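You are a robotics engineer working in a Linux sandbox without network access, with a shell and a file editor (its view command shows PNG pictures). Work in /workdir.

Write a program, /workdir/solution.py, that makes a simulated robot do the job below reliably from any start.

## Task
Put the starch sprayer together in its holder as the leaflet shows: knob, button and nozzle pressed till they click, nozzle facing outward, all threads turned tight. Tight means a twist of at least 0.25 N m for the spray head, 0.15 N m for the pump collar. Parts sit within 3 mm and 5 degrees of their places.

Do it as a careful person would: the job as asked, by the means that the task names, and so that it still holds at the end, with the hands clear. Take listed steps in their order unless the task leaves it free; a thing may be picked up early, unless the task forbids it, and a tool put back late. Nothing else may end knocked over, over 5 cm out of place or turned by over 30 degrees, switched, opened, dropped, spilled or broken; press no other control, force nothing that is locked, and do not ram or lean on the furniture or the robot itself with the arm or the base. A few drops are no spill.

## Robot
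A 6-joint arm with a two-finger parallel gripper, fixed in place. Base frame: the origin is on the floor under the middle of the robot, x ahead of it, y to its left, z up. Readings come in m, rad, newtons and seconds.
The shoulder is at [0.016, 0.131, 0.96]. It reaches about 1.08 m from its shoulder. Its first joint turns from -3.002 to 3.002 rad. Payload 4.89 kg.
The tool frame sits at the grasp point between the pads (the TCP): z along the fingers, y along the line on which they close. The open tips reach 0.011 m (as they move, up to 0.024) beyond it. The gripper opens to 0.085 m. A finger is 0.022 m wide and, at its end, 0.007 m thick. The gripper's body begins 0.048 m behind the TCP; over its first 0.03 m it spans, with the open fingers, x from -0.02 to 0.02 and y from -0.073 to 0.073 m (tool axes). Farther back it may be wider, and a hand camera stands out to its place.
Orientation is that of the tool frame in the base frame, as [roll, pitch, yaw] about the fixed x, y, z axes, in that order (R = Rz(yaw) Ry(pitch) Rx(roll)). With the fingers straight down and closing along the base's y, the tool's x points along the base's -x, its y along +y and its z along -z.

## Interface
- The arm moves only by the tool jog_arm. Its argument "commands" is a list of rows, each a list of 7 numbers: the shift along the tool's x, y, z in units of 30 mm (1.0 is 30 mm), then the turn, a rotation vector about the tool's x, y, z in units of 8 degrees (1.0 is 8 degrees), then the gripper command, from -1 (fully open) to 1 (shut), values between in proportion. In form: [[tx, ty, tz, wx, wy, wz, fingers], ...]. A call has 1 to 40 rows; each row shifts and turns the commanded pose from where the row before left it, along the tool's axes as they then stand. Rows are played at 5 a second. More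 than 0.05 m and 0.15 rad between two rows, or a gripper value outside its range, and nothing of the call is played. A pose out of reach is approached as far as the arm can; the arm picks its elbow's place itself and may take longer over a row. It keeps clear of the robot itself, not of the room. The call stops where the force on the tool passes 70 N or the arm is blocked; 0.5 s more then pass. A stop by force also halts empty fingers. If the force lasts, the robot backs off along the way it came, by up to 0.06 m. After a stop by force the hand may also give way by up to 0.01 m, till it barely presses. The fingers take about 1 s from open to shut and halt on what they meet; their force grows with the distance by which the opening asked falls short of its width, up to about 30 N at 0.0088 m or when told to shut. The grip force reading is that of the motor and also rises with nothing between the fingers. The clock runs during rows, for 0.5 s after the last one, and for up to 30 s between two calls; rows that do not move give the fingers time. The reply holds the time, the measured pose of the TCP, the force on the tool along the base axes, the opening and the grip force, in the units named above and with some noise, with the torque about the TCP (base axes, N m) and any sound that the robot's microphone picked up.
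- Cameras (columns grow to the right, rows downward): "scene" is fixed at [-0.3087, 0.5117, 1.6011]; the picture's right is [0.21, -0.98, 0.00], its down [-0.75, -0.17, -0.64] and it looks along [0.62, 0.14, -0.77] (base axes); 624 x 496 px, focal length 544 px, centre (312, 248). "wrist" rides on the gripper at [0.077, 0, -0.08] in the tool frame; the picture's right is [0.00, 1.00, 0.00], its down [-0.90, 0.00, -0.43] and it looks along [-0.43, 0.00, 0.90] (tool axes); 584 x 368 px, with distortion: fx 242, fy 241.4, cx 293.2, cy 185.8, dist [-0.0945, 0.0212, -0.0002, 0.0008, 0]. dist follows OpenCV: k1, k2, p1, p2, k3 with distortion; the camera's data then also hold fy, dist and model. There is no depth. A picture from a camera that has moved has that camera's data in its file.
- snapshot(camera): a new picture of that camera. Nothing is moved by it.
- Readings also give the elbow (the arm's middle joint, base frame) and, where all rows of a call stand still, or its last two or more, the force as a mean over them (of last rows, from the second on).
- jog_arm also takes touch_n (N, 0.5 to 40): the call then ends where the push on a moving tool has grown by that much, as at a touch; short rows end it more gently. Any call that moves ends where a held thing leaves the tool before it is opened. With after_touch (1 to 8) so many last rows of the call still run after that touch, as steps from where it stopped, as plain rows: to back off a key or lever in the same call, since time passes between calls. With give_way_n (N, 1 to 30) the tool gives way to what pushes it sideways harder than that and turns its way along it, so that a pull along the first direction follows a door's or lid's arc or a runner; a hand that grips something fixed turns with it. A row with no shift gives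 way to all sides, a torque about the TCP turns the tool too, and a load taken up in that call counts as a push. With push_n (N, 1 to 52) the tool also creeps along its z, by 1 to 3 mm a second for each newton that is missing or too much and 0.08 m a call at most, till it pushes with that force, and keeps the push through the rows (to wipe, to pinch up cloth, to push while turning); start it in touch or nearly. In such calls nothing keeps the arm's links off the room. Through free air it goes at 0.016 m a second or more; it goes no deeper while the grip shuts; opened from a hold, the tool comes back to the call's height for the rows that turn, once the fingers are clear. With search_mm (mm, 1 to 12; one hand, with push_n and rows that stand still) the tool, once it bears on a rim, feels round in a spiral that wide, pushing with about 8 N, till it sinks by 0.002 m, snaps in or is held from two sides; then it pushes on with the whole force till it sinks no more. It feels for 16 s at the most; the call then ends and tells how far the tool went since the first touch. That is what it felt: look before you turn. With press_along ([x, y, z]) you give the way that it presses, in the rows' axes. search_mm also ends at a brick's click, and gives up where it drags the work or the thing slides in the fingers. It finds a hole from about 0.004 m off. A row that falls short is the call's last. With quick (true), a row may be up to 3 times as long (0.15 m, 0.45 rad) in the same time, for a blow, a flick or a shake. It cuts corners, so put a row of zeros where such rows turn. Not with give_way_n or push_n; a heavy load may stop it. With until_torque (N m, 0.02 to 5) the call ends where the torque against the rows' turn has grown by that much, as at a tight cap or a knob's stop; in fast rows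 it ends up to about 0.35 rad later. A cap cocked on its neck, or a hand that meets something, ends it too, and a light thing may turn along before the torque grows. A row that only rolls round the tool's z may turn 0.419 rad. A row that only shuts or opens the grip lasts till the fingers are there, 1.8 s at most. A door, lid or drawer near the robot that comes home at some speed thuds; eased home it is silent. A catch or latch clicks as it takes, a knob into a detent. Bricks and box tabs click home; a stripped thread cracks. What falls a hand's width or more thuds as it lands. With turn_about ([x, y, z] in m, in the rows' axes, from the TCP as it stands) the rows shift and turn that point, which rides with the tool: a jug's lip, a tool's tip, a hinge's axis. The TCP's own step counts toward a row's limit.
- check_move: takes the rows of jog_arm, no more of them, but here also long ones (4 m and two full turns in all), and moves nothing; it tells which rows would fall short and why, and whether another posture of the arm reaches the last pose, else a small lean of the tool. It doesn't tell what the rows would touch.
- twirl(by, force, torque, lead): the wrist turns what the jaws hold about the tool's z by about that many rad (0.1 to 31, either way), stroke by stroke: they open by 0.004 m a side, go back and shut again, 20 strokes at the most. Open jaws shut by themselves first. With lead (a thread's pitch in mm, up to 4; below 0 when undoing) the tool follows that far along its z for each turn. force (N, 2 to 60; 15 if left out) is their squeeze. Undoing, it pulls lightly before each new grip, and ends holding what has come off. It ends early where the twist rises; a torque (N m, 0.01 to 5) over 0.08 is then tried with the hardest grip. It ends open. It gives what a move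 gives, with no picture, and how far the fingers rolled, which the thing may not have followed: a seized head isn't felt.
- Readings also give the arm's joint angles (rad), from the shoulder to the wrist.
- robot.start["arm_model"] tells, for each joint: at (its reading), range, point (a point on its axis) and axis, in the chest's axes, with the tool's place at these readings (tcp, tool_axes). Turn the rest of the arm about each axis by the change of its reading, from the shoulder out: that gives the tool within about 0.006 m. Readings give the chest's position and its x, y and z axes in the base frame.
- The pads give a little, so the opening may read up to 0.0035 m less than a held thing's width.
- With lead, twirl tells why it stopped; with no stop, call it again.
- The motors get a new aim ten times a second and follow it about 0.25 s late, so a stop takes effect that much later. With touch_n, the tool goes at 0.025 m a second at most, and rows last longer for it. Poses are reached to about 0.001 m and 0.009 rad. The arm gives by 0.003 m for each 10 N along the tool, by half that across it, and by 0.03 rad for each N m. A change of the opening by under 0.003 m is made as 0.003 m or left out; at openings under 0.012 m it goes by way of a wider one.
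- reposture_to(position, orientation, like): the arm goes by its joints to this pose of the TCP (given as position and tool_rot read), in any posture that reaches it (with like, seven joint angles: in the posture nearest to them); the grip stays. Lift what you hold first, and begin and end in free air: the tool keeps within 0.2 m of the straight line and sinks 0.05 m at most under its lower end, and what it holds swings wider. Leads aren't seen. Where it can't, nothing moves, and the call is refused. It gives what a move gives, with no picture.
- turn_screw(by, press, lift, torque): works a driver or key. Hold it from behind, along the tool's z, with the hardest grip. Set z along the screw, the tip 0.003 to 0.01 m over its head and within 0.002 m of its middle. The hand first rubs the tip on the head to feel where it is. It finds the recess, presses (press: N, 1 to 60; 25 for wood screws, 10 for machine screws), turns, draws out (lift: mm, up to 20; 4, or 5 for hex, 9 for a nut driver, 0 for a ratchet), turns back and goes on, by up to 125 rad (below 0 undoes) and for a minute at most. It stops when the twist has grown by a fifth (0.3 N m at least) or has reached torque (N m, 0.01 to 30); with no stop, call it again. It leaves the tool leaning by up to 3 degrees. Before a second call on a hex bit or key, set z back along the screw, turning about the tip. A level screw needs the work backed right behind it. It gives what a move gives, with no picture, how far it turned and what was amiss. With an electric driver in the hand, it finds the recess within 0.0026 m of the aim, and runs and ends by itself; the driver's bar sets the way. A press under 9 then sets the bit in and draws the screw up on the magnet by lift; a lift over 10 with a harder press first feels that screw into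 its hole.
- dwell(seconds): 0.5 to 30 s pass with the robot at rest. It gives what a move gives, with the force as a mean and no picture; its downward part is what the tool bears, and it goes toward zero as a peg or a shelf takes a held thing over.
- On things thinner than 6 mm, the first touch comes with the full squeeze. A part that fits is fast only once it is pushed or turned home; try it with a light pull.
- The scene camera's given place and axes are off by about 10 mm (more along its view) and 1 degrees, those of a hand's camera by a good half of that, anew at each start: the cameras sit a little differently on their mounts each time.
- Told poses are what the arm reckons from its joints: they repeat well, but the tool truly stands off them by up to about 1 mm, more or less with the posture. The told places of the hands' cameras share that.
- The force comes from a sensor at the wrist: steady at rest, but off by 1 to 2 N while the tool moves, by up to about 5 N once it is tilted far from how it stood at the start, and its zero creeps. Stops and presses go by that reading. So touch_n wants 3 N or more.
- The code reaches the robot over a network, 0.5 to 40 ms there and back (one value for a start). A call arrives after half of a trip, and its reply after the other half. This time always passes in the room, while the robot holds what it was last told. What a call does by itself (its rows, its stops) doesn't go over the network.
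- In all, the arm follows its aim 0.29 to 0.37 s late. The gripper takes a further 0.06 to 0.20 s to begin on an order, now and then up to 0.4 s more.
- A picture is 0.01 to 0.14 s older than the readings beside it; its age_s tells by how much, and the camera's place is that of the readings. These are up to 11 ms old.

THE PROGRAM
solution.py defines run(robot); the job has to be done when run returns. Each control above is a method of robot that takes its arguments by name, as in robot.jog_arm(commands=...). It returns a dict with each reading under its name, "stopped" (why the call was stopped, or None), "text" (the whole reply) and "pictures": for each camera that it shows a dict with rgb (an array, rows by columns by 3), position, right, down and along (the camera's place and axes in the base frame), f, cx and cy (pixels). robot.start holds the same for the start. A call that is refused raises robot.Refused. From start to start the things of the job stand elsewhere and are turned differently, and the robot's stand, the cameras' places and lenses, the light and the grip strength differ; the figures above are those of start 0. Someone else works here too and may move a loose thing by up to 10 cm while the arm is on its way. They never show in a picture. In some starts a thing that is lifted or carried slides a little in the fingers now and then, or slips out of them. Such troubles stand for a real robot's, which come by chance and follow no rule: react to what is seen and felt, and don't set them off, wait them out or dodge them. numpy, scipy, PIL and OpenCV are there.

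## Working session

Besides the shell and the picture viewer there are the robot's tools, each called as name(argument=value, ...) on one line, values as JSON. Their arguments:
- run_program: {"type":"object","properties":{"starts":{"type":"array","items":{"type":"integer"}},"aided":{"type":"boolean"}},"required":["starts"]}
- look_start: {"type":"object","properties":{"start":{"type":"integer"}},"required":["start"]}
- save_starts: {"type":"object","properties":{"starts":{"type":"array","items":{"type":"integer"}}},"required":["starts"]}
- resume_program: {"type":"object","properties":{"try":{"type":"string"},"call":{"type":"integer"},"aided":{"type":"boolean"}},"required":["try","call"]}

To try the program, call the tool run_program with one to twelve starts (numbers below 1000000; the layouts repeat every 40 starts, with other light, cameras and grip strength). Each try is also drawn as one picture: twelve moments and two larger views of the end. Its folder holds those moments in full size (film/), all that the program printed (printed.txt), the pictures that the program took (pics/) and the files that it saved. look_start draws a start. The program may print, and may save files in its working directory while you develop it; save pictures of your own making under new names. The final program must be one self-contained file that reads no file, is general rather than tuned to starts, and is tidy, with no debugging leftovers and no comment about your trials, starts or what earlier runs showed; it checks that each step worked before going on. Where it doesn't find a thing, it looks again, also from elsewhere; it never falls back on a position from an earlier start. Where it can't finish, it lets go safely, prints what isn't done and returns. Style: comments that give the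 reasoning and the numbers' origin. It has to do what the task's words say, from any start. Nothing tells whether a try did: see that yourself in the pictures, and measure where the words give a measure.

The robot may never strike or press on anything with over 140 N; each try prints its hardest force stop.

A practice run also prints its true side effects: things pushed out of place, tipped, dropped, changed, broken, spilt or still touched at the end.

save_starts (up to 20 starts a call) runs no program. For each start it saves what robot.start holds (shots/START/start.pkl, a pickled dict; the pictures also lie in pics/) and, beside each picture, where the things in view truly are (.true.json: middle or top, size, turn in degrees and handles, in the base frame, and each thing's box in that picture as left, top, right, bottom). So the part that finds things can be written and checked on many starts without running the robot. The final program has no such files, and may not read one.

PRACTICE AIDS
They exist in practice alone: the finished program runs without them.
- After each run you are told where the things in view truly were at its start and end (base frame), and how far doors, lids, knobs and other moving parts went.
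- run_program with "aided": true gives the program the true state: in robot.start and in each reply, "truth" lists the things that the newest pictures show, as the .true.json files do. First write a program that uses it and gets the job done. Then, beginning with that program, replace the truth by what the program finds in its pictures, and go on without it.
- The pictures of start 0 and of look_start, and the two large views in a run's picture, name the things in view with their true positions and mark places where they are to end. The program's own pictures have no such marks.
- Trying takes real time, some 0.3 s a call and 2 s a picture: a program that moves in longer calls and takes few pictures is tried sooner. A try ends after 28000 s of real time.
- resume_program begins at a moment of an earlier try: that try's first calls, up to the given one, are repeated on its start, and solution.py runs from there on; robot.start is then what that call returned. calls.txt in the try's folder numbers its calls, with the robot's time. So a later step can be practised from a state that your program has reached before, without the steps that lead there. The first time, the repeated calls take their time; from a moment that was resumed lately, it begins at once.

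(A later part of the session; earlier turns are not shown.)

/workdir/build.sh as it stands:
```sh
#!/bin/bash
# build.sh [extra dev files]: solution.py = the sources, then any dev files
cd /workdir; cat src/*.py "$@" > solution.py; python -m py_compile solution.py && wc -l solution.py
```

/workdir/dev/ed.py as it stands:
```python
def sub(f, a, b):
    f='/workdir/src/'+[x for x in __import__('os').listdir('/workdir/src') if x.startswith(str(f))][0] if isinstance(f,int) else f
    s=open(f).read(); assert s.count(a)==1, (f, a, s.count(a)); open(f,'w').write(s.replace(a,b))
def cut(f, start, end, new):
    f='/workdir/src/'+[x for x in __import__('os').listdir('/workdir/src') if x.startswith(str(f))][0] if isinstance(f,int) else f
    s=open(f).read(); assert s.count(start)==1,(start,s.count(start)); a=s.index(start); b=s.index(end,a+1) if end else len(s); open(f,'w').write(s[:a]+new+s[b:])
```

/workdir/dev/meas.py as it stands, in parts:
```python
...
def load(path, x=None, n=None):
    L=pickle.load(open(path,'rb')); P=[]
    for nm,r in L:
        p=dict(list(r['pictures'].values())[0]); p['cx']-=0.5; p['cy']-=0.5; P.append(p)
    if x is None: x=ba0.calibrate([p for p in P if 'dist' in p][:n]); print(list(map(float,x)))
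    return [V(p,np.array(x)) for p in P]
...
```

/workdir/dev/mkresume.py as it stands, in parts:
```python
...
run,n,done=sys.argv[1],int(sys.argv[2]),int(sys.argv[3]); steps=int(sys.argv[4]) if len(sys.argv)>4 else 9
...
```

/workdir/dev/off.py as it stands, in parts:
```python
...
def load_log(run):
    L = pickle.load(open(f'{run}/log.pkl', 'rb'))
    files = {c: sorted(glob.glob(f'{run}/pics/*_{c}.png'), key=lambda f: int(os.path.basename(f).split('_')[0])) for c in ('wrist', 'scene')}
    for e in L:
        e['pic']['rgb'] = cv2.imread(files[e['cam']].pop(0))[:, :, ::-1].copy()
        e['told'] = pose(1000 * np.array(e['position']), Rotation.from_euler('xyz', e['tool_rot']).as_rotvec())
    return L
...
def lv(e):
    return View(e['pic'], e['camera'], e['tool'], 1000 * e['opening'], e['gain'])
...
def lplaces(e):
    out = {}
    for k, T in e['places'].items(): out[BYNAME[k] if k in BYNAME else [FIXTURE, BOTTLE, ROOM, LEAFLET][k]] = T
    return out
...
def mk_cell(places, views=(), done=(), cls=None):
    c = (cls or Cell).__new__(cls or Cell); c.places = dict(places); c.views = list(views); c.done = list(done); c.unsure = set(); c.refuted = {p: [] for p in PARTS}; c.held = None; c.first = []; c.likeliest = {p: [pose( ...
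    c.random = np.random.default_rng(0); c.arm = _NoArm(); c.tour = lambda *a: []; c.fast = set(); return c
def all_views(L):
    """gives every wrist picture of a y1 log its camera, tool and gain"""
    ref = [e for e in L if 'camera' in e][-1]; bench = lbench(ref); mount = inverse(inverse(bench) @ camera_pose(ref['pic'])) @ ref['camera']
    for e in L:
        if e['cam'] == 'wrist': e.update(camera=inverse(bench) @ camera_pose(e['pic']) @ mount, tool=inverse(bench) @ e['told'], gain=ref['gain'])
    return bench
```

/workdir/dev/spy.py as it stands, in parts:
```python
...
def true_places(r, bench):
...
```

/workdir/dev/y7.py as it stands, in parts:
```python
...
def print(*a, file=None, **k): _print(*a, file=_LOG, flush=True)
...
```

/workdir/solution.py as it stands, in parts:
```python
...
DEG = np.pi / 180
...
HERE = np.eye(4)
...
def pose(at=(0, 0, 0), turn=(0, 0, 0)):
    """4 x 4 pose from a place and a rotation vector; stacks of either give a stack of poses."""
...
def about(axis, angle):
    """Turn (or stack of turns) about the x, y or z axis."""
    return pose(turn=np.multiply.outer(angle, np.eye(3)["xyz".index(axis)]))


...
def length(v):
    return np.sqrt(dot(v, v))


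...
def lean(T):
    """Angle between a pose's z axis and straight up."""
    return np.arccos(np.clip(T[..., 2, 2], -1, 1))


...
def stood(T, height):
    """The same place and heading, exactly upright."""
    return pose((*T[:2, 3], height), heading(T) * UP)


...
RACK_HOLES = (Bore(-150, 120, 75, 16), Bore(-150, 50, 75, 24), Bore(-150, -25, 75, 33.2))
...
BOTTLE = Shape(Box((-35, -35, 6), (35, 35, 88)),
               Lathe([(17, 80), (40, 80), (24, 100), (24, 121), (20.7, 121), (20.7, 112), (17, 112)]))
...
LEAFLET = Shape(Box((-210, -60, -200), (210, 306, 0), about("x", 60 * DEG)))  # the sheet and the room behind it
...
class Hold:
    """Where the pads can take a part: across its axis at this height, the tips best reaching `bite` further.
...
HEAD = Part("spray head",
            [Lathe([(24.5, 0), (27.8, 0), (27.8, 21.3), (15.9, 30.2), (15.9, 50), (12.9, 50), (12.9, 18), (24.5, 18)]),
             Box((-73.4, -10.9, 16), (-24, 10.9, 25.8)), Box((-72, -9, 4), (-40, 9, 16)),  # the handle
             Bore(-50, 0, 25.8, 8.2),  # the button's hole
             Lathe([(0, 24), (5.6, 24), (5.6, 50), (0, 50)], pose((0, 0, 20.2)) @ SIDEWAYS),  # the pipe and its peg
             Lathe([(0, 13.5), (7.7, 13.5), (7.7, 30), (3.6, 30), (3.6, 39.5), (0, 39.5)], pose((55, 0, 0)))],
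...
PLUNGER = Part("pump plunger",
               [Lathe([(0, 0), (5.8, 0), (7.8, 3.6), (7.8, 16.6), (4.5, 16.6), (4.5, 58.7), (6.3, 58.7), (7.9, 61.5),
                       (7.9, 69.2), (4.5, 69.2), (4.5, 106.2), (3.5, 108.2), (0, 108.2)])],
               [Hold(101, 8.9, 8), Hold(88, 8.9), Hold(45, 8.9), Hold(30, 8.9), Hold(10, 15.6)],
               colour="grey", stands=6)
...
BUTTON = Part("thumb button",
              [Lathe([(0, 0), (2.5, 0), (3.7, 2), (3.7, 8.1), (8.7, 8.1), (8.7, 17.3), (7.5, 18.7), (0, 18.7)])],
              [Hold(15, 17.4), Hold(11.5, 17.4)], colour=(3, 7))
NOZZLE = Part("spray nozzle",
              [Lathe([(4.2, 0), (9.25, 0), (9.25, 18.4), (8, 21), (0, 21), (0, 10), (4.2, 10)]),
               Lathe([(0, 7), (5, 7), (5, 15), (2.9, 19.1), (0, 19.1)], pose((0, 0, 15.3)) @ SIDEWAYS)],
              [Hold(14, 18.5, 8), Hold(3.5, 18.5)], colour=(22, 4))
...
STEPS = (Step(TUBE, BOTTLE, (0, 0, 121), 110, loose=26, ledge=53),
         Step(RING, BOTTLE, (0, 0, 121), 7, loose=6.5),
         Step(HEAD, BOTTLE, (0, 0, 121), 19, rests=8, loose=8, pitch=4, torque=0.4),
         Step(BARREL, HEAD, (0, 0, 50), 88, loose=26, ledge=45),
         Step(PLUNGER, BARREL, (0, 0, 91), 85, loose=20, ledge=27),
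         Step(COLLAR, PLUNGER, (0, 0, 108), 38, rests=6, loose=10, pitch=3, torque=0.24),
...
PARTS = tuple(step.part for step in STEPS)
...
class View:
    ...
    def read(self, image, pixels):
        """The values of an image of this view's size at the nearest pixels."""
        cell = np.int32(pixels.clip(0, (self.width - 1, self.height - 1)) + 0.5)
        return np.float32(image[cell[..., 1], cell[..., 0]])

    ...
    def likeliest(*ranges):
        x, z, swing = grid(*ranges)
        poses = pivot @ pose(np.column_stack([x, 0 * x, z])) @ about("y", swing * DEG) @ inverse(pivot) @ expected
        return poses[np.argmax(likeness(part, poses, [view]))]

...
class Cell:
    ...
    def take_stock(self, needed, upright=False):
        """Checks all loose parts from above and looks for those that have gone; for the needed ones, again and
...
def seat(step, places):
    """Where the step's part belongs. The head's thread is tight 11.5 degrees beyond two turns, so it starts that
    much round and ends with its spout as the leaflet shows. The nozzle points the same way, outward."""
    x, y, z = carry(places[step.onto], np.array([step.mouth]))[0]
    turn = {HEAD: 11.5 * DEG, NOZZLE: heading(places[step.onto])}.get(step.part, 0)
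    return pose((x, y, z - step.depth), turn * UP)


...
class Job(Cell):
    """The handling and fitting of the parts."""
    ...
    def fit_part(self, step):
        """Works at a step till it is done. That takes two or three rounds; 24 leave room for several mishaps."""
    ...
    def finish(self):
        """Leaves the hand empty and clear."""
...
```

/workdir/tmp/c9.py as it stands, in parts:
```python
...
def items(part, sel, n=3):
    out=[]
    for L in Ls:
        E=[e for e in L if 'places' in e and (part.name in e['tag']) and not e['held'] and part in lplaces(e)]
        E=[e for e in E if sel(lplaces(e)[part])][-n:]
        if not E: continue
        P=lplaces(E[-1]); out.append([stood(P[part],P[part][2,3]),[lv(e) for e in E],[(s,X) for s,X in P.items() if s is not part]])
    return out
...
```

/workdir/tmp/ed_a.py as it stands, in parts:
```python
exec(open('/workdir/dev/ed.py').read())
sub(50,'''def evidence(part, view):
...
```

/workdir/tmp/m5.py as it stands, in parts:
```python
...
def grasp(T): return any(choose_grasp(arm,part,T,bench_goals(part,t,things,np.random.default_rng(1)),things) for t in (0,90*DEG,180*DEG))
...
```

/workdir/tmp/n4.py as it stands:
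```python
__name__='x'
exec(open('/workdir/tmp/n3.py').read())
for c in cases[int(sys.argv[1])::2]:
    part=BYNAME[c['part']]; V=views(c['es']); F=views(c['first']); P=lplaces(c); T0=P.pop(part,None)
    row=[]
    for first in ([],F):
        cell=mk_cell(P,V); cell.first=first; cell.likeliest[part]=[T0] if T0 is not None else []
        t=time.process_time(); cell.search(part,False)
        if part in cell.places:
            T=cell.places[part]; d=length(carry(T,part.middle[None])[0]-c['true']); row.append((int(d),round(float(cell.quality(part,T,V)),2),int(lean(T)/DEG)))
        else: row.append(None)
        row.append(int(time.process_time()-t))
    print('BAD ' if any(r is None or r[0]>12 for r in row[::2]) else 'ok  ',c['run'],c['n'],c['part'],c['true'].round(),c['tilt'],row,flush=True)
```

```bash
cd /workdir && python - <<'EOF'
exec(open('/workdir/dev/ed.py').read())
sub(20,"[Hold(15, 17.4), Hold(11.5, 17.4)], colour=(3, 7))","[Hold(15, 17.4), Hold(11.5, 17.4), Hold(4, 7.4, 3)], colour=(3, 7))")
EOF
cat > tmp/r9.py <<'EOF'
exec(open('/workdir/dev/off.py').read())
for run in sys.argv[1:]:
    L=load_log('runs/'+run); bench=all_views(L); W=[e for e in L if e['cam']=='wrist'][2:11]; V=[lv(e) for e in W]
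    true={}
    for e in L[:12]: true.update(true_places(e,bench))
    P={k:v for k,v in lplaces([e for e in L if 'places' in e][-1]).items() if k not in PARTS}; P[BOTTLE]=HERE
    c=mk_cell(P,V); c.likeliest={p:[] for p in PARTS}; c.likeliest[PLUNGER]=[stood(h.at,PLUNGER.stands) for h in RACK_HOLES]
    c.open_wide=lambda:None; t=time.process_time(); c.take_stock([],upright=True)
    print(run,'cpu %.0f'%(time.process_time()-t),[(p.name.split()[1],'MISSING' if p not in c.places else '?' if p not in true else int(length((c.places[p]-true[p])[:3,3]))) for p in PARTS],flush=True)
EOF
(nohup python tmp/r9.py 056_start780 056_start785 040_start544 048_start657 059_start937 059_start931 058_start900 059_start930 056_start781 056_start782 > tmp/a.txt 2>&1 &)
(nohup python tmp/n4.py 0 > tmp/b.txt 2>&1 &)
cat dev/mkresume.py; python - <<'EOF'
import pickle,numpy as np
b,m,g=pickle.load(open('/workdir/tmp/cal_063_start861.pkl','rb')); _,leaf,T=pickle.load(open('/workdir/tmp/r5.pkl','rb'))
open('/workdir/dev/z3.py','w').write(f'''

def run(robot):
    job = Job(robot); job.arm.bench = np.array({b.tolist()}); job.mount = np.array({m.tolist()}); job.gain = np.array({g.tolist()})
    job.places[LEAFLET] = np.array({leaf.tolist()})
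    for s in STEPS[:7]:
        job.places[s.part] = seat(s, job.places) @ about("z", -8.5 * DEG * (s.part is HEAD)); job.done.append(s.part)
    job.places[BUTTON] = np.array({T.tolist()}); job.unsure.add(BUTTON)
    job.places[NOZZLE] = pose((206, 7, 0))
    pick = job.pick
    def told(part, grasp, lifted=True):
        print("pick", part.name, grasp.width, round(lean(job.places[part]) / DEG), job.places[part][:3, 3].round()); pick(part, grasp, lifted); print("opening", round(job.width, 1))
    job.pick = told
    job.fit_part(STEPS[7]); job.finish()
''')
EOF
./build.sh dev/z3.py; awk '$2>1075 && $2<1145' runs/063_start861/calls.txt
```

```text
"""mkresume.py RUN CALL DONE [STEPS]: writes dev/z2.py, which goes on from the logged state at that picture"""
import sys
exec(open('/workdir/dev/off.py').read())
run,n,done=sys.argv[1],int(sys.argv[2]),int(sys.argv[3]); steps=int(sys.argv[4]) if len(sys.argv)>4 else 9
L=pickle.load(open(f'runs/{run}/log.pkl','rb')); e=[e for e in L if 'places' in e and e['n']<=n][-1]
e['told']=pose(1000*np.array(e['position']),Rotation.from_euler('xyz',e['tool_rot']).as_rotvec())
bench=lbench(e); mount=inverse(inverse(bench)@camera_pose(e['pic']))@e['camera']
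open('/workdir/dev/z2.py','w').write(f'''
def _assemble(j):
    names = {{p.name: p for p in PARTS}}
    j.arm.bench, j.mount, j.gain = np.array({bench.tolist()}), np.array({mount.tolist()}), np.array({np.array(e['gain']).tolist()})
    j.places = {{names.get(k) or [FIXTURE, BOTTLE, ROOM, LEAFLET][k]: np.array(T) for k, T in { {k:T.tolist() for k,T in e['places'].items()} }.items()}}
    j.done = list(PARTS[:{done}]); j.arm.fingers = float(np.clip(1 - 2 * j.arm.opening / WIDEST, -1, 1))
    for s in STEPS[{done}:{done}+{steps}]:
        j.likeliest[s.part].append(raised(seat(s, j.places), s.rests)) if s.onto in j.done + [BOTTLE] else 0
        j.fit_part(s)
Job.assemble = _assemble
''')
print('resume at call', e['n'], e['tag'])
2202 solution.py
524 1076.2 s jog_arm
525 1078.4 s jog_arm
526 1079.5 s jog_arm
527 1084.9 s jog_arm
528 1085.8 s jog_arm
529 1085.8 s snapshot
530 1116.7 s jog_arm
531 1117.9 s jog_arm
532 1121.8 s jog_arm
533 1122.6 s jog_arm
534 1122.7 s snapshot
535 1125.5 s jog_arm
536 1127.3 s jog_arm
537 1132.7 s jog_arm
538 1133.5 s jog_arm
539 1138.2 s jog_arm
540 1139.0 s jog_arm
541 1139.1 s snapshot
```

resume_program(try="063_start861", call=529)

```text
start 861: the program ran to its end; ended at 1341 s after 128 calls; force stops 0; side effects: none; picture: runs/064_start861/film.png
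truly, at the start (base frame, m): dip tube middle [0.065, 0.924, 0.791], turned 113.0 degrees; sealing ring middle [0.255, 0.672, 0.756], turned -1.0 degrees; pump barrel middle [0.246, 0.785, 0.785], turned 144.0 degrees; pump plunger middle [-0.005, 0.88, 0.8], turned 0.0 degrees; spray head middle [0.366, 0.65, 0.765], turned -138.0 degrees; pump collar middle [0.175, 0.62, 0.749], turned 25.0 degrees; pump knob middle [0.271, 0.844, 0.75], turned -166.0 degrees; thumb button middle [0.225, 0.937, 0.749], turned -103.0 degrees; spray nozzle middle [0.356, 0.767, 0.75], turned 0.0 degrees
truly, at the end (base frame, m): spray head middle [0.139, 0.759, 0.867], turned 4.0 degrees; pump collar middle [0.145, 0.76, 0.889], turned 10.0 degrees; pump knob middle [0.145, 0.76, 0.919], turned -150.0 degrees; thumb button middle [0.095, 0.756, 0.87], turned 149.0 degrees; spray nozzle middle [0.356, 0.767, 0.75], turned 0.0 degrees; starch bottle middle [0.145, 0.76, 0.803], turned 1.0 degrees; blue plug middle [-0.13, 0.826, 0.746], turned 0.0 degrees; leaflet middle [0.165, 1.079, 0.873], turned 0.0 degrees; brown plug middle [-0.196, 0.826, 0.746], turned 0.0 degrees; brown lead middle [-0.23, 0.753, 0.743]
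moving the thumb button to a free spot
pick thumb button 7.4 180 [-16. 207.  19.]
opening 8.0
moving the thumb button to a free spot
pick thumb button 7.4 179 [ -76. -262.   20.]
opening 7.6
pick thumb button 17.4 94 [  14. -236.    9.]
opening 17.7
the thumb button is fitted
```

```bash
cd /workdir; cat tmp/a.txt; cat tmp/b.txt | cut -c1-170 | head -60; pgrep -af "tmp/(r9|n4)"
```

```text
056_start780 cpu 14 [('tube', 1), ('ring', 1), ('head', 0), ('barrel', 0), ('plunger', 0), ('collar', 2), ('knob', 1), ('button', 1), ('nozzle', 0)]
056_start785 cpu 11 [('tube', 1), ('ring', 0), ('head', 1), ('barrel', 1), ('plunger', 1), ('collar', 1), ('knob', 1), ('button', 1), ('nozzle', 1)]
040_start544 cpu 7 [('tube', 0), ('ring', 2), ('head', 0), ('barrel', 0), ('plunger', 0), ('collar', 2), ('knob', 0), ('button', 0), ('nozzle', 0)]
048_start657 cpu 8 [('tube', 0), ('ring', 0), ('head', 0), ('barrel', 0), ('plunger', 0), ('collar', 0), ('knob', 1), ('button', 1), ('nozzle', 1)]
059_start937 cpu 9 [('tube', 1), ('ring', 1), ('head', 1), ('barrel', 0), ('plunger', 1), ('collar', 1), ('knob', 1), ('button', 1), ('nozzle', 1)]
059_start931 cpu 9 [('tube', 0), ('ring', 0), ('head', 0), ('barrel', 0), ('plunger', 0), ('collar', 0), ('knob', 0), ('button', 0), ('nozzle', 0)]
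058_start900 cpu 12 [('tube', 1), ('ring', 1), ('head', 1), ('barrel', 1), ('plunger', 0), ('collar', 2), ('knob', 1), ('button', 0), ('nozzle', 1)]
059_start930 cpu 7 [('tube', 1), ('ring', 0), ('head', 1), ('barrel', 1), ('plunger', 0), ('collar', 0), ('knob', 1), ('button', 0), ('nozzle', 1)]
056_start781 cpu 11 [('tube', 1), ('ring', 2), ('head', 1), ('barrel', 1), ('plunger', 1), ('collar', 1), ('knob', 1), ('button', 1), ('nozzle', 1)]
056_start782 cpu 18 [('tube', 0), ('ring', 1), ('head', 1), ('barrel', 1), ('plunger', 1), ('collar', 0), ('knob', 1), ('button', 1), ('nozzle', 2)]
BAD  030_start296 435 thumb button [ -11. -723. -731.] 93 [None, 1, None, 1]
ok   033_start330 148 spray head [126. 123.  25.] 0 [(0, 0.6, 0), 3, (0, 0.6, 0), 3]
ok   034_start330 149 spray head [151.  67.  25.] 0 [(0, 0.59, 0), 3, (0, 0.59, 0), 3]
ok   034_start330 780 spray nozzle [ 250. -149.    8.] 90 [(4, 0.4, 164), 1, (4, 0.4, 164), 1]
ok   034_start337 576 spray nozzle [ 83. -39.  11.] 180 [(0, 0.51, 177), 1, (0, 0.51, 177), 1]
ok   034_start345 562 spray nozzle [-47. 141.  11.] 180 [(0, 0.6, 175), 1, (0, 0.6, 175), 1]
ok   037_start294 62 spray nozzle [238.  25.  10.] 180 [(0, 0.65, 178), 1, (0, 0.65, 178), 1]
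ok   040_start515 749 spray nozzle [ 11. 128.  10.] 0 [(0, 0.7, 0), 2, (0, 0.7, 0), 1]
ok   040_start526 162 spray head [102. 132.  25.] 0 [(0, 0.56, 0), 2, (0, 0.56, 0), 3]
ok   040_start538 349 pump knob [  50. -160.   11.] 0 [(0, 0.69, 0), 1, (0, 0.69, 0), 1]
ok   041_start579 156 spray head [145. 149.  25.] 0 [(0, 0.6, 0), 3, (0, 0.6, 0), 2]
ok   041_start625 159 spray head [ 11. 140.  26.] 0 [(1, 0.6, 0), 2, (1, 0.6, 0), 2]
ok   041_start634 113 sealing ring [105. -34.   3.] 180 [(0, 0.69, 0), 1, (0, 0.69, 0), 1]
ok   045_start735 148 spray head [207.  19.  26.] 0 [(1, 0.62, 0), 2, (1, 0.62, 0), 2]
ok   046_start726 1160 thumb button [-77.   1.  10.] 93 [(1, 0.49, 34), 1, (1, 0.49, 34), 0]
ok   046_start735 114 sealing ring [137. -73.  11.] 156 [(0, 0.7, 25), 1, (0, 0.68, 25), 1]
ok   046_start738 187 pump barrel [-232.  149.   45.] 0 [(0, 0.53, 0), 5, (0, 0.53, 0), 9]
BAD  047_start735 496 pump knob [ 279.  412. -722.] 90 [(1100, 0.28, 38), 1, (1100, 0.28, 38), 2]
ok   048_start644 1139 thumb button [-111.  -30.    9.] 180 [(2, 0.56, 167), 1, (2, 0.56, 166), 1]
ok   048_start657 335 pump collar [221.  53.  10.] 0 [(0, 0.65, 0), 1, (0, 0.65, 0), 1]
ok   048_start729 22762 thumb button [ 85. -41.   8.] 180 [(0, 0.62, 175), 0, (0, 0.62, 175), 0]
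ok   048_start738 939 thumb button [-121. -172.    9.] 93 [(3, 0.45, 168), 1, (3, 0.45, 168), 0]
ok   056_start782 109 sealing ring [114. -88.  17.] 0 [(2, 0.55, 1), 0, (2, 0.55, 1), 0]
ok   056_start785 488 spray nozzle [-51. 169.  10.] 0 [(1, 0.59, 0), 2, (1, 0.59, 0), 2]
ok   056_start787 596 spray nozzle [ 37. -71.  10.] 90 [(1, 0.59, 87), 1, (1, 0.59, 87), 2]
ok   056_start789 433 thumb button [ -92. -197.    8.] 53 [(4, 0.54, 158), 1, (4, 0.54, 158), 1]
ok   058_start900 162 spray head [126. 106.  26.] 0 [(1, 0.53, 0), 3, (1, 0.53, 0), 3]
ok   058_start900 366 pump plunger [-103.  122.   25.] 71 [(0, 0.4, 69), 7, (0, 0.4, 69), 9]
ok   058_start900 665 spray nozzle [  16. -216.   11.] 180 [(1, 0.56, 178), 1, (1, 0.56, 178), 1]
ok   058_start903 248 spray head [172. 195.  26.] 90 [(0, 0.64, 91), 2, (0, 0.64, 91), 2]
ok   058_start903 344 spray head [191. 110.  30.] 4 [(0, 0.66, 4), 2, (0, 0.66, 4), 2]
ok   058_start903 500 pump barrel [-142.   24.  120.] 0 [(1, 0.51, 0), 3, (1, 0.51, 0), 3]
ok   058_start909 163 spray head [ 59. 107.  28.] 90 [(1, 0.57, 90), 2, (1, 0.57, 91), 2]
ok   058_start909 469 pump knob [-52. 146.  11.] 0 [(1, 0.66, 0), 1, (1, 0.66, 0), 1]
ok   058_start912 219 spray head [-28. 124.  27.] 90 [(8, 0.36, 63), 6, (8, 0.36, 63), 7]
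BAD  058_start912 660 spray nozzle [-141.   21.   28.] 90 [(55, 0.24, 55), 4, (102, 0.12, 2), 6]
ok   058_start915 166 spray head [165.  90.  25.] 117 [(1, 0.54, 116), 2, (1, 0.54, 116), 4]
ok   058_start915 590 spray nozzle [-63.  97.  11.] 0 [(0, 0.58, 0), 2, (0, 0.58, 0), 2]
ok   058_start918 116 sealing ring [ 38. -92.   4.] 180 [(0, 0.78, 0), 1, (0, 0.78, 0), 1]
ok   058_start918 572 spray nozzle [ 177. -157.    9.] 90 [(0, 0.65, 88), 1, (0, 0.65, 88), 1]
ok   058_start921 233 spray head [208. -50.  27.] 90 [(0, 0.64, 90), 2, (0, 0.64, 90), 2]
ok   059_start922 117 sealing ring [114. -56.  13.] 33 [(0, 0.7, 33), 1, (0, 0.69, 33), 1]
ok   059_start922 513 thumb button [  85. -255.    9.] 93 [(2, 0.48, 148), 1, (2, 0.48, 148), 1]
ok   059_start922 735 spray nozzle [  16. -154.    8.] 90 [(2, 0.42, 167), 1, (2, 0.42, 167), 1]
ok   059_start925 158 sealing ring [  96. -160.    3.] 180 [(0, 0.79, 0), 1, (0, 0.79, 0), 1]
ok   059_start925 632 thumb button [100. 118.   9.] 180 [(1, 0.67, 172), 1, (1, 0.67, 172), 1]
ok   059_start925 948 spray nozzle [ 24. -65.  10.] 90 [(0, 0.51, 28), 1, (0, 0.51, 28), 1]
ok   059_start927 66 dip tube [-136. -176.   16.] 86 [(1, 0.45, 85), 2, (1, 0.46, 85), 2]
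ok   059_start927 564 thumb button [ 170. -160.    9.] 180 [(1, 0.65, 176), 1, (1, 0.65, 176), 1]
ok   059_start928 211 spray head [-24.  98.  25.] 0 [(0, 0.48, 0), 2, (0, 0.48, 0), 2]
ok   059_start928 449 pump plunger [-150.  119.   60.] 0 [(0, 0.43, 0), 2, (0, 0.43, 0), 2]
ok   059_start930 161 spray head [189. 134.  25.] 0 [(0, 0.59, 0), 0, (0, 0.59, 0), 0]
ok   059_start930 360 pump plunger [-149.  119.   60.] 0 [(0, 0.46, 0), 1, (0, 0.46, 0), 2]
ok   059_start930 727 spray nozzle [220.   3.   8.] 90 [(1, 0.43, 10), 1, (1, 0.43, 10), 1]
ok   059_start931 461 pump plunger [-148.  124.   73.] 11 [(0, 0.4, 12), 2, (0, 0.4, 12), 2]
ok   059_start933 162 sealing ring [117. -55.  12.] 29 [(0, 0.64, 30), 1, (0, 0.64, 30), 1]
ok   059_start933 517 pump knob [  27. -178.   18.] 90 [(0, 0.7, 89), 1, (0, 0.69, 89), 1]
ok   059_start933 711 spray nozzle [  28. -162.    8.] 90 [(0, 0.67, 92), 2, (0, 0.67, 92), 1]
ok   059_start934 247 spray head [ -3. 108.  28.] 90 [(0, 0.56, 89), 2, (0, 0.56, 89), 4]
ok   059_start937 259 pump barrel [ -1. 141.  14.] 88 [(1, 0.51, 87), 3, (1, 0.51, 87), 3]
```

```bash
cd /workdir && ./build.sh && awk 'length>120' src/*.py; cp solution.py tmp/solution_065.py; rm -rf tmp/src_065; cp -r src tmp/src_065; python -m pyflakes solution.py 2>&1 | head; diff tmp/solution_062.py solution.py
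```

```text
2188 solution.py
python3.13: No module named pyflakes
358c358
<               [Hold(15, 17.4), Hold(11.5, 17.4)], colour=(3, 7))
---
>               [Hold(15, 17.4), Hold(11.5, 17.4), Hold(4, 7.4, 3)], colour=(3, 7))
863,865c863,868
< def evidence(part, view):
<     """How much each pixel looks like the part (0 to 1). The views are balanced so that the table reads 128."""
<     if part not in view.evidence:
---
> def evidence(part, view, lenient=False):
>     """How much each pixel looks like the part (0 to 1). The views are balanced so that the table reads 128.
> 
>     Where a colour's strongest channel burns out at the camera's 255, its hue slides away from that primary, to 2.5
>     times as far in glaring light: orange turns yellow. With `lenient` such a pixel counts too, if a little less."""
>     if (part, lenient) not in view.evidence:
874,876c877,881
<             like = np.exp(-0.5 * (wrap((hue - middle) * DEG) / (width * DEG)) ** 2) * ramp(saturation, 0.2, 0.45)
<         view.evidence[part] = np.float16(cv2.GaussianBlur(np.float32(like), (0, 0), 1))
<     return view.evidence[part]
---
>             slid = hue.clip(*sorted((middle, middle + 1.5 * (middle - 120 * round(middle / 120)))))
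>             true, burnt = (np.exp(-0.5 * (wrap((hue - aim) * DEG) / (width * DEG)) ** 2) for aim in (middle, slid))
>             like = np.maximum(true, 0.8 * lenient * burnt * (view.raw.max(-1) > 245)) * ramp(saturation, 0.2, 0.45)
>         view.evidence[part, lenient] = np.float16(cv2.GaussianBlur(np.float32(like), (0, 0), 1))
>     return view.evidence[part, lenient]
900,901c905,908
<     """Points over the bench, well apart, at which the views agree on the part's colour.
<     Those that lacked it in the `first` views come first."""
---
>     """Points over the bench, well apart, at which the views agree on the part's colour: those that lacked it in
>     the `first` views, those that have it against the bare table, where no wood can pass for it, and any others."""
>     dull = part.colour in ("black", "grey")  # these tell only against the table
> 
903c910
<         return view.read(evidence(part, view) * view.open, view.project(spots))
---
>         return view.read(evidence(part, view, not dull) * view.open, view.project(spots))
905c912
<     def agreement(some):
---
>     def agreement(some, against_table):
909c916
<             seen = view.sees(behind if part.colour in ("black", "grey") else spots, things)  # against bare table
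---
>             seen = view.sees(behind if against_table else spots, things)
915,917c922,925
<     score = agreement(views) - 0.15
<     found = peaks(score - agreement(first), spots[:, :2], 25, count)
<     found += [k for k in peaks(score, spots[:, :2], 25, count) if np.all(length(spots[found] - spots[k]) > 10)]
---
>     score, found = agreement(views, dull), []
>     for ranking in (score - agreement(first, dull), score if dull else agreement(views, True), score):
>         found += [k for k in peaks(ranking - 0.15, spots[:, :2], 25, count)
>                   if np.all(length(spots[found] - spots[k]) > 10)]
1326a1335,1341
>         def colours(T):
>             return [colour_support(part, T, views, things) for views in (self.first, self.views)]
> 
>         # Shaded wood or a drawing on the leaflet can pass for a part, but it did so from the start. That gives it
>         # away, provided that the part itself was elsewhere then: at a place which has since lost its colour.
>         moved = part.colour != "grey" and any(was > now + 0.2 for was, now in map(colours, self.likeliest[part]))
> 
1330,1332c1345,1346
<             if part.colour != "grey" and all(length((T - other)[:3, 3]) > 50 for other in self.likeliest[part]):
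<                 # Shaded wood or a drawing on the leaflet can pass for a part, but it did so from the start.
<                 was, now = (colour_support(part, T, views, things) for views in (self.first, self.views))
---
>             if moved and all(length((T - other)[:3, 3]) > 50 for other in self.likeliest[part]):
>                 was, now = colours(T)
1337c1351,1352
<         count = 8 if part.colour in ("black", "grey") else 3  # shadows give these more false leads
---
>         # Shadows give black and grey more false leads, and those already followed must not crowd out new ones.
>         count = (8 if upright or part.colour in ("black", "grey") else 3) + min(len(self.refuted[part]), 5)
```

run_program(starts=[851,862,863,864,865,866,867,868,869,870,871,872])

```text
start 851: the program ran to its end; ended at 1016 s after 533 calls; force stops 0; side effects: none; picture: runs/065_start851/film.png
truly, at the start (base frame, m): dip tube middle [0.154, 0.538, 0.791], turned 38.0 degrees; sealing ring middle [0.355, 0.675, 0.756], turned 0.0 degrees; pump barrel middle [0.024, 0.905, 0.785], turned 84.0 degrees; pump plunger middle [0.095, 0.88, 0.8], turned 0.0 degrees; spray head middle [0.443, 0.777, 0.765], turned -150.0 degrees; pump collar middle [0.275, 0.62, 0.749], turned -97.0 degrees; pump knob middle [0.377, 0.528, 0.75], turned -145.0 degrees; thumb button middle [0.136, 0.659, 0.749], turned -99.0 degrees; spray nozzle middle [0.155, 0.608, 0.75], turned -140.0 degrees
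truly, at the end (base frame, m): spray head middle [0.239, 0.759, 0.867], turned 1.0 degrees; pump collar middle [0.245, 0.759, 0.889], turned -112.0 degrees; pump knob middle [0.245, 0.76, 0.919], turned -133.0 degrees; thumb button middle [0.195, 0.758, 0.87], turned -55.0 degrees; spray nozzle middle [0.305, 0.76, 0.883], turned 2.0 degrees; starch bottle middle [0.245, 0.759, 0.803], turned 0.0 degrees; blue plug middle [-0.03, 0.826, 0.746], turned 0.0 degrees; leaflet middle [0.26, 1.062, 0.873], turned 3.0 degrees; brown plug middle [-0.096, 0.826, 0.746], turned 0.0 degrees; brown lead middle [-0.13, 0.753, 0.743]
the dip tube is fitted
the sealing ring lies on the rim
the sealing ring is fitted
the spray head is fitted
the pump barrel is fitted
the pump plunger is fitted
the pump collar is fitted
the pump knob is fitted
the thumb button is fitted
the spray nozzle is fitted
the sprayer is put together

start 862: the program ran to its end; ended at 1015 s after 566 calls; force stops 0; side effects: none; picture: runs/065_start862/film.png
truly, at the start (base frame, m): dip tube middle [0.523, 0.443, 0.791], turned 158.0 degrees; sealing ring middle [0.622, 0.262, 0.756], turned -45.0 degrees; pump barrel middle [0.469, 0.571, 0.785], turned -30.0 degrees; pump plunger middle [0.583, 0.59, 0.8], turned -45.0 degrees; spray head middle [0.796, 0.319, 0.765], turned 98.0 degrees; pump collar middle [0.528, 0.308, 0.749], turned -50.0 degrees; pump knob middle [0.726, 0.453, 0.75], turned 168.0 degrees; thumb button middle [0.659, 0.329, 0.749], turned -133.0 degrees; spray nozzle middle [0.668, 0.473, 0.75], turned -39.0 degrees; starch bottle middle [0.605, 0.4, 0.803], turned -45.0 degrees; blue plug middle [0.457, 0.64, 0.746], turned -45.0 degrees; brown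 lead middle [0.335, 0.66, 0.743]; brown plug middle [0.41, 0.687, 0.746], turned -45.0 degrees
truly, at the end (base frame, m): spray head middle [0.601, 0.403, 0.867], turned -45.0 degrees; pump collar middle [0.605, 0.4, 0.889], turned -67.0 degrees; pump knob middle [0.605, 0.399, 0.919], turned -127.0 degrees; thumb button middle [0.569, 0.435, 0.87], turned -74.0 degrees; spray nozzle middle [0.647, 0.358, 0.883], turned -43.0 degrees; starch bottle middle [0.605, 0.4, 0.803], turned -44.0 degrees; blue plug middle [0.457, 0.64, 0.746], turned -45.0 degrees; leaflet middle [0.816, 0.612, 0.873], turned -46.0 degrees; brown plug middle [0.41, 0.687, 0.746], turned -45.0 degrees; brown lead middle [0.335, 0.66, 0.743]
the dip tube is fitted
the sealing ring is fitted
the spray head is fitted
the pump barrel is fitted
the pump plunger is fitted
the pump collar is fitted
the pump knob left the fingers
moving the pump knob to a free spot
the pump knob is fitted
the thumb button is fitted
the spray nozzle is fitted
the sprayer is put together

start 863: the program ran to its end; ended at 988 s after 535 calls; force stops 0; side effects: none; picture: runs/065_start863/film.png
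truly, at the start (base frame, m): dip tube middle [0.626, 0.355, 0.791], turned -157.0 degrees; sealing ring middle [0.732, 0.161, 0.756], turned -43.0 degrees; pump barrel middle [0.569, 0.488, 0.785], turned 40.0 degrees; pump plunger middle [0.689, 0.484, 0.8], turned -45.0 degrees; spray head middle [0.868, 0.322, 0.765], turned -99.0 degrees; pump collar middle [0.752, 0.392, 0.749], turned 43.0 degrees; pump knob middle [0.664, 0.072, 0.75], turned -144.0 degrees; thumb button middle [0.858, 0.194, 0.749], turned -49.0 degrees; spray nozzle middle [0.924, 0.24, 0.75], turned 48.0 degrees; starch bottle middle [0.711, 0.293, 0.803], turned -45.0 degrees
truly, at the end (base frame, m): spray head middle [0.707, 0.297, 0.867], turned -43.0 degrees; pump collar middle [0.711, 0.294, 0.889], turned 35.0 degrees; pump knob middle [0.711, 0.294, 0.919], turned -128.0 degrees; thumb button middle [0.674, 0.328, 0.87], turned -34.0 degrees; spray nozzle middle [0.754, 0.253, 0.883], turned -43.0 degrees; starch bottle middle [0.711, 0.294, 0.803], turned -43.0 degrees; blue plug middle [0.563, 0.534, 0.746], turned -45.0 degrees; leaflet middle [0.95, 0.505, 0.873], turned -45.0 degrees; brown plug middle [0.516, 0.581, 0.746], turned -45.0 degrees; brown lead middle [0.441, 0.554, 0.743]
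the dip tube is fitted
the sealing ring lies on the rim
the sealing ring is fitted
the spray head is fitted
the pump barrel is fitted
the pump plunger is fitted
the pump collar is fitted
the pump knob is fitted
the thumb button is fitted
the spray nozzle is fitted
the sprayer is put together

start 864: the program ran to its end; ended at 1690 s after 900 calls; force stops 0; side effects: none; picture: runs/065_start864/film.png
truly, at the start (base frame, m): dip tube middle [0.062, 0.493, 0.791], turned -153.0 degrees; sealing ring middle [0.305, 0.575, 0.756], turned 0.0 degrees; pump barrel middle [0.388, 0.751, 0.785], turned -111.0 degrees; pump plunger middle [0.045, 0.78, 0.8], turned 0.0 degrees; spray head middle [0.422, 0.53, 0.765], turned 95.0 degrees; pump collar middle [0.324, 0.817, 0.749], turned 162.0 degrees; pump knob middle [0.176, 0.796, 0.75], turned -142.0 degrees; thumb button middle [0.33, 0.648, 0.749], turned -155.0 degrees; spray nozzle middle [0.248, 0.752, 0.75], turned -66.0 degrees; starch bottle middle [0.195, 0.66, 0.803], turned 0.0 degrees
truly, at the end (base frame, m): pump barrel middle [0.231, 0.789, 0.753], turned -107.0 degrees; spray head middle [0.19, 0.66, 0.867], turned 1.0 degrees; pump collar middle [0.195, 0.661, 0.889], turned 163.0 degrees; pump knob middle [0.196, 0.661, 0.91], turned -149.0 degrees; thumb button middle [0.145, 0.66, 0.87], turned 159.0 degrees; spray nozzle middle [0.255, 0.661, 0.883], turned 1.0 degrees; starch bottle middle [0.195, 0.661, 0.803], turned 0.0 degrees; blue plug middle [-0.08, 0.726, 0.746], turned 0.0 degrees; leaflet middle [0.215, 0.979, 0.873], turned 0.0 degrees; brown plug middle [-0.146, 0.726, 0.746], turned 0.0 degrees; brown lead middle [-0.18, 0.653, 0.743]
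the dip tube is fitted
the sealing ring is fitted
the spray head left the fingers
the spray head is not where it was thought to be
moving the spray head to a free spot
the fingers met something on their way to the spray head
moving the spray head to a free spot
moving the spray head to a free spot
the spray head is fitted
the pump barrel left the fingers
the pump barrel is not where it was thought to be
the jaws shut to 23 mm on the pump barrel, not to 30 mm
the pump barrel is fitted
the pump plunger is fitted
the pump collar is fitted
the fingers met something on their way to the pump knob
the fingers met something on their way to the pump knob
the pump knob is fitted
the thumb button is fitted
the spray nozzle is fitted
the sprayer is put together

start 865: the program ran to its end; ended at 1672 s after 827 calls; force stops 0; side effects: none; picture: runs/065_start865/film.png
truly, at the start (base frame, m): dip tube middle [0.524, 0.479, 0.791], turned -12.0 degrees; sealing ring middle [0.658, 0.156, 0.756], turned -45.0 degrees; pump barrel middle [0.476, 0.236, 0.785], turned 149.0 degrees; pump plunger middle [0.619, 0.484, 0.8], turned -45.0 degrees; spray head middle [0.785, 0.337, 0.765], turned 149.0 degrees; pump collar middle [0.891, 0.234, 0.749], turned 107.0 degrees; pump knob middle [0.534, 0.144, 0.75], turned -72.0 degrees; thumb button middle [0.601, 0.581, 0.749], turned -15.0 degrees; spray nozzle middle [0.711, 0.462, 0.75], turned 104.0 degrees; starch bottle middle [0.64, 0.293, 0.803], turned -45.0 degrees
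truly, at the end (base frame, m): spray head middle [0.636, 0.298, 0.867], turned -44.0 degrees; pump collar middle [0.64, 0.294, 0.889], turned 111.0 degrees; pump knob middle [0.641, 0.295, 0.919], turned -56.0 degrees; thumb button middle [0.604, 0.329, 0.87], turned -15.0 degrees; spray nozzle middle [0.683, 0.252, 0.883], turned -45.0 degrees; starch bottle middle [0.64, 0.294, 0.803], turned -44.0 degrees; blue plug middle [0.492, 0.534, 0.746], turned -45.0 degrees; leaflet middle [0.879, 0.505, 0.873], turned -45.0 degrees; brown plug middle [0.445, 0.581, 0.746], turned -45.0 degrees; brown lead middle [0.37, 0.554, 0.743]
the dip tube is fitted
the sealing ring is fitted
the spray head left the fingers
moving the spray head to a free spot
the spray head is fitted
the pump barrel is fitted
the pump plunger is fitted
the pump collar catches 22 mm over its seat
the pump collar is fitted
the pump knob is fitted
the thumb button is fitted
the spray nozzle left the fingers
moving the spray nozzle to a free spot
moving the spray nozzle to a free spot
the spray nozzle is fitted
the sprayer is put together

start 866: the program ran to its end; ended at 1596 s after 852 calls; force stops 0; side effects: none; picture: runs/065_start866/film.png
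truly, at the start (base frame, m): dip tube middle [0.278, 0.605, 0.791], turned -46.0 degrees; sealing ring middle [0.355, 0.675, 0.756], turned 0.0 degrees; pump barrel middle [0.07, 0.621, 0.785], turned -178.0 degrees; pump plunger middle [0.095, 0.88, 0.8], turned 0.0 degrees; spray head middle [0.353, 0.886, 0.765], turned -20.0 degrees; pump collar middle [0.398, 0.768, 0.749], turned -125.0 degrees; pump knob middle [0.344, 0.554, 0.75], turned -84.0 degrees; thumb button middle [0.215, 0.85, 0.749], turned -148.0 degrees; spray nozzle middle [0.476, 0.808, 0.75], turned 73.0 degrees
truly, at the end (base frame, m): spray head middle [0.24, 0.76, 0.867], turned 0.0 degrees; pump collar middle [0.245, 0.76, 0.889], turned -118.0 degrees; pump knob middle [0.245, 0.76, 0.919], turned -69.0 degrees; thumb button middle [0.195, 0.76, 0.87], turned -74.0 degrees; spray nozzle middle [0.305, 0.76, 0.883], turned 1.0 degrees; starch bottle middle [0.245, 0.76, 0.803], turned 0.0 degrees; blue plug middle [-0.03, 0.826, 0.746], turned 0.0 degrees; leaflet middle [0.265, 1.079, 0.873], turned 0.0 degrees; brown plug middle [-0.096, 0.826, 0.746], turned 0.0 degrees; brown lead middle [-0.13, 0.753, 0.743]
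the dip tube is fitted
the sealing ring lies on the rim
the sealing ring is fitted
the spray head is fitted
the pump barrel left the fingers
the pump barrel catches 89 mm over its seat
the pump barrel is fitted
the pump plunger is fitted
the pump collar is fitted
the pump knob is fitted
the thumb button is fitted
the spray nozzle left the fingers
moving the spray nozzle to a free spot
moving the spray nozzle to a free spot
the spray nozzle left the fingers
moving the spray nozzle to a free spot
moving the spray nozzle to a free spot
the spray nozzle is fitted
the sprayer is put together

start 867: the program ran to its end; ended at 1095 s after 574 calls; force stops 0; side effects: none; picture: runs/065_start867/film.png
truly, at the start (base frame, m): dip tube middle [0.431, 0.64, 0.791], turned 138.0 degrees; sealing ring middle [0.305, 0.625, 0.756], turned 0.0 degrees; pump barrel middle [0.094, 0.839, 0.785], turned -145.0 degrees; pump plunger middle [0.045, 0.83, 0.8], turned 0.0 degrees; spray head middle [0.21, 0.852, 0.765], turned -178.0 degrees; pump collar middle [0.186, 0.584, 0.749], turned -79.0 degrees; pump knob middle [0.341, 0.798, 0.75], turned -27.0 degrees; thumb button middle [0.204, 0.522, 0.749], turned 130.0 degrees; spray nozzle middle [0.142, 0.492, 0.75], turned -21.0 degrees; starch bottle middle [0.195, 0.71, 0.803], turned 0.0 degrees
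truly, at the end (base frame, m): spray head middle [0.19, 0.71, 0.867], turned 1.0 degrees; pump collar middle [0.195, 0.71, 0.889], turned -88.0 degrees; pump knob middle [0.196, 0.711, 0.919], turned -28.0 degrees; thumb button middle [0.145, 0.71, 0.87], turned 85.0 degrees; spray nozzle middle [0.255, 0.711, 0.883], turned -1.0 degrees; starch bottle middle [0.195, 0.71, 0.803], turned 0.0 degrees; blue plug middle [-0.08, 0.776, 0.746], turned 0.0 degrees; leaflet middle [0.24, 1.017, 0.873], turned 0.0 degrees; brown plug middle [-0.146, 0.776, 0.746], turned 0.0 degrees; brown lead middle [-0.18, 0.703, 0.743]
the dip tube is fitted
the sealing ring is fitted
moving the spray head to a free spot
the spray head is not under the hand as expected
moving the spray head to a free spot
the jaws shut to 21 mm on the spray head, not to 32 mm
the spray head is fitted
the pump barrel is fitted
the pump plunger is fitted
the pump collar is fitted
the pump knob is fitted
the thumb button is fitted
the spray nozzle is fitted
the sprayer is put together

start 868: the program ran to its end; ended at 890 s after 479 calls; force stops 0; side effects: none; picture: runs/065_start868/film.png
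truly, at the start (base frame, m): dip tube middle [0.222, 0.458, 0.791], turned -118.0 degrees; sealing ring middle [0.305, 0.575, 0.756], turned 0.0 degrees; pump barrel middle [0.342, 0.492, 0.785], turned -65.0 degrees; pump plunger middle [0.045, 0.78, 0.8], turned 0.0 degrees; spray head middle [0.188, 0.78, 0.765], turned -23.0 degrees; pump collar middle [0.413, 0.707, 0.749], turned -96.0 degrees; pump knob middle [0.341, 0.643, 0.75], turned 150.0 degrees; thumb button middle [0.025, 0.86, 0.749], turned -100.0 degrees; spray nozzle middle [0.166, 0.523, 0.75], turned -73.0 degrees; starch bottle middle [0.195, 0.66, 0.803], turned 0.0 degrees; blue plug middle [-0.08, 0.726, 0.746], turned 0.0 degrees; brown lead middle [-0.18, 0.653, 0.743]; brown plug middle [-0.146, 0.726, 0.746], turned 0.0 degrees
truly, at the end (base frame, m): spray head middle [0.189, 0.66, 0.867], turned 1.0 degrees; pump collar middle [0.195, 0.66, 0.889], turned -91.0 degrees; pump knob middle [0.195, 0.66, 0.919], turned 166.0 degrees; thumb button middle [0.145, 0.659, 0.87], turned -176.0 degrees; spray nozzle middle [0.254, 0.662, 0.883], turned 3.0 degrees; starch bottle middle [0.195, 0.66, 0.803], turned 2.0 degrees; blue plug middle [-0.08, 0.726, 0.746], turned 0.0 degrees; leaflet middle [0.215, 0.979, 0.873], turned 0.0 degrees; brown plug middle [-0.146, 0.726, 0.746], turned 0.0 degrees; brown lead middle [-0.18, 0.653, 0.743]
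the dip tube is fitted
the sealing ring is fitted
the spray head is fitted
the pump barrel is fitted
the pump plunger is fitted
the pump collar is fitted
the pump knob is fitted
the thumb button is fitted
the spray nozzle is fitted
the sprayer is put together

start 869: the program ran to its end; ended at 946 s after 482 calls; force stops 0; side effects: none; picture: runs/065_start869/film.png
truly, at the start (base frame, m): dip tube middle [0.425, 0.66, 0.791], turned 23.0 degrees; sealing ring middle [0.405, 0.575, 0.756], turned 0.0 degrees; pump barrel middle [0.239, 0.528, 0.785], turned 13.0 degrees; pump plunger middle [0.145, 0.78, 0.8], turned 0.0 degrees; spray head middle [0.356, 0.778, 0.765], turned 164.0 degrees; pump collar middle [0.539, 0.495, 0.749], turned -127.0 degrees; pump knob middle [0.225, 0.794, 0.75], turned -95.0 degrees; thumb button middle [0.291, 0.472, 0.749], turned 24.0 degrees; spray nozzle middle [0.235, 0.745, 0.75], turned -178.0 degrees; starch bottle middle [0.295, 0.66, 0.803], turned 0.0 degrees
truly, at the end (base frame, m): spray head middle [0.289, 0.66, 0.867], turned 2.0 degrees; pump collar middle [0.295, 0.66, 0.889], turned -106.0 degrees; pump knob middle [0.295, 0.661, 0.919], turned -110.0 degrees; thumb button middle [0.245, 0.659, 0.87], turned 99.0 degrees; spray nozzle middle [0.354, 0.662, 0.883], turned 2.0 degrees; starch bottle middle [0.295, 0.66, 0.803], turned 1.0 degrees; blue plug middle [0.02, 0.726, 0.746], turned 0.0 degrees; leaflet middle [0.3, 0.965, 0.873], turned -1.0 degrees; brown plug middle [-0.046, 0.726, 0.746], turned 0.0 degrees; brown lead middle [-0.08, 0.653, 0.743]
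the dip tube is fitted
the sealing ring is fitted
the spray head is fitted
the pump barrel is fitted
the pump plunger is fitted
the pump collar is fitted
the pump knob is fitted
the thumb button is fitted
the spray nozzle is fitted
the sprayer is put together

start 870: the program ran to its end; ended at 959 s after 537 calls; force stops 0; side effects: none; picture: runs/065_start870/film.png
truly, at the start (base frame, m): dip tube middle [0.101, 0.812, 0.791], turned -165.0 degrees; sealing ring middle [0.303, 0.634, 0.756], turned 2.0 degrees; pump barrel middle [0.076, 0.521, 0.785], turned 145.0 degrees; pump plunger middle [0.045, 0.83, 0.8], turned 0.0 degrees; spray head middle [0.219, 0.829, 0.765], turned -170.0 degrees; pump collar middle [0.335, 0.75, 0.749], turned 154.0 degrees; pump knob middle [0.402, 0.786, 0.75], turned 155.0 degrees; thumb button middle [-0.016, 0.592, 0.749], turned 90.0 degrees; spray nozzle middle [0.236, 0.579, 0.75], turned -91.0 degrees
truly, at the end (base frame, m): spray head middle [0.189, 0.71, 0.867], turned 0.0 degrees; pump collar middle [0.194, 0.71, 0.889], turned 154.0 degrees; pump knob middle [0.195, 0.71, 0.919], turned 169.0 degrees; thumb button middle [0.144, 0.71, 0.87], turned 11.0 degrees; spray nozzle middle [0.254, 0.71, 0.883], turned 1.0 degrees; starch bottle middle [0.194, 0.71, 0.803], turned 1.0 degrees; blue plug middle [-0.08, 0.776, 0.746], turned 0.0 degrees; leaflet middle [0.215, 1.029, 0.873], turned 0.0 degrees; brown plug middle [-0.146, 0.776, 0.746], turned 0.0 degrees; brown lead middle [-0.18, 0.703, 0.743]
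the dip tube is fitted
the sealing ring is fitted
the spray head is fitted
the pump barrel is fitted
the pump plunger is fitted
the pump collar is fitted
the pump knob is fitted
the thumb button left the fingers
the thumb button is fitted
the spray nozzle is fitted
the sprayer is put together

start 871: the program ran to its end; ended at 1008 s after 533 calls; force stops 0; side effects: none; picture: runs/065_start871/film.png
truly, at the start (base frame, m): dip tube middle [0.441, 0.522, 0.791], turned -165.0 degrees; sealing ring middle [0.693, 0.262, 0.756], turned -45.0 degrees; pump barrel middle [0.52, 0.405, 0.785], turned -95.0 degrees; pump plunger middle [0.654, 0.59, 0.8], turned -45.0 degrees; spray head middle [0.881, 0.317, 0.765], turned 164.0 degrees; pump collar middle [0.577, 0.272, 0.749], turned -140.0 degrees; pump knob middle [0.79, 0.52, 0.75], turned 46.0 degrees; thumb button middle [0.73, 0.477, 0.749], turned -150.0 degrees; spray nozzle middle [0.85, 0.213, 0.75], turned -17.0 degrees; starch bottle middle [0.675, 0.4, 0.803], turned -45.0 degrees
truly, at the end (base frame, m): spray head middle [0.672, 0.404, 0.867], turned -46.0 degrees; pump collar middle [0.675, 0.4, 0.889], turned -158.0 degrees; pump knob middle [0.675, 0.4, 0.919], turned 43.0 degrees; thumb button middle [0.641, 0.436, 0.87], turned -90.0 degrees; spray nozzle middle [0.717, 0.357, 0.883], turned -43.0 degrees; starch bottle middle [0.675, 0.4, 0.803], turned -44.0 degrees; blue plug middle [0.527, 0.64, 0.746], turned -45.0 degrees; leaflet middle [0.926, 0.581, 0.873], turned -43.0 degrees; brown plug middle [0.481, 0.687, 0.746], turned -45.0 degrees; brown lead middle [0.405, 0.66, 0.743]
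the dip tube is fitted
the sealing ring is fitted
the spray head left the fingers
the spray head is fitted
the pump barrel is fitted
the pump plunger is fitted
the pump collar is fitted
the pump knob is fitted
the thumb button is fitted
the spray nozzle is fitted
the sprayer is put together

start 872: the program ran to its end; ended at 1039 s after 561 calls; force stops 0; side effects: none; picture: runs/065_start872/film.png
truly, at the start (base frame, m): dip tube middle [0.266, 0.505, 0.791], turned 171.0 degrees; sealing ring middle [0.405, 0.575, 0.756], turned 0.0 degrees; pump barrel middle [0.087, 0.838, 0.785], turned -48.0 degrees; pump plunger middle [0.145, 0.78, 0.8], turned 0.0 degrees; spray head middle [0.313, 0.797, 0.765], turned 154.0 degrees; pump collar middle [0.38, 0.418, 0.749], turned -32.0 degrees; pump knob middle [0.508, 0.792, 0.75], turned -180.0 degrees; thumb button middle [0.518, 0.665, 0.749], turned -71.0 degrees; spray nozzle middle [0.063, 0.658, 0.75], turned -116.0 degrees; brown lead middle [-0.08, 0.653, 0.743]
truly, at the end (base frame, m): spray head middle [0.289, 0.661, 0.867], turned -2.0 degrees; pump collar middle [0.295, 0.661, 0.889], turned -25.0 degrees; pump knob middle [0.295, 0.662, 0.919], turned 180.0 degrees; thumb button middle [0.245, 0.662, 0.87], turned -56.0 degrees; spray nozzle middle [0.355, 0.659, 0.883], turned -2.0 degrees; starch bottle middle [0.295, 0.661, 0.803], turned 0.0 degrees; blue plug middle [0.02, 0.726, 0.746], turned 0.0 degrees; leaflet middle [0.315, 0.979, 0.873], turned 0.0 degrees; brown plug middle [-0.046, 0.726, 0.746], turned 0.0 degrees; brown lead middle [-0.08, 0.653, 0.743]
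the dip tube is fitted
the sealing ring is fitted
the spray head is fitted
the pump barrel is fitted
the pump plunger is fitted
the pump collar is not under the hand as expected
the pump collar is fitted
the pump knob is fitted
the thumb button is fitted
the spray nozzle is fitted
the sprayer is put together
```

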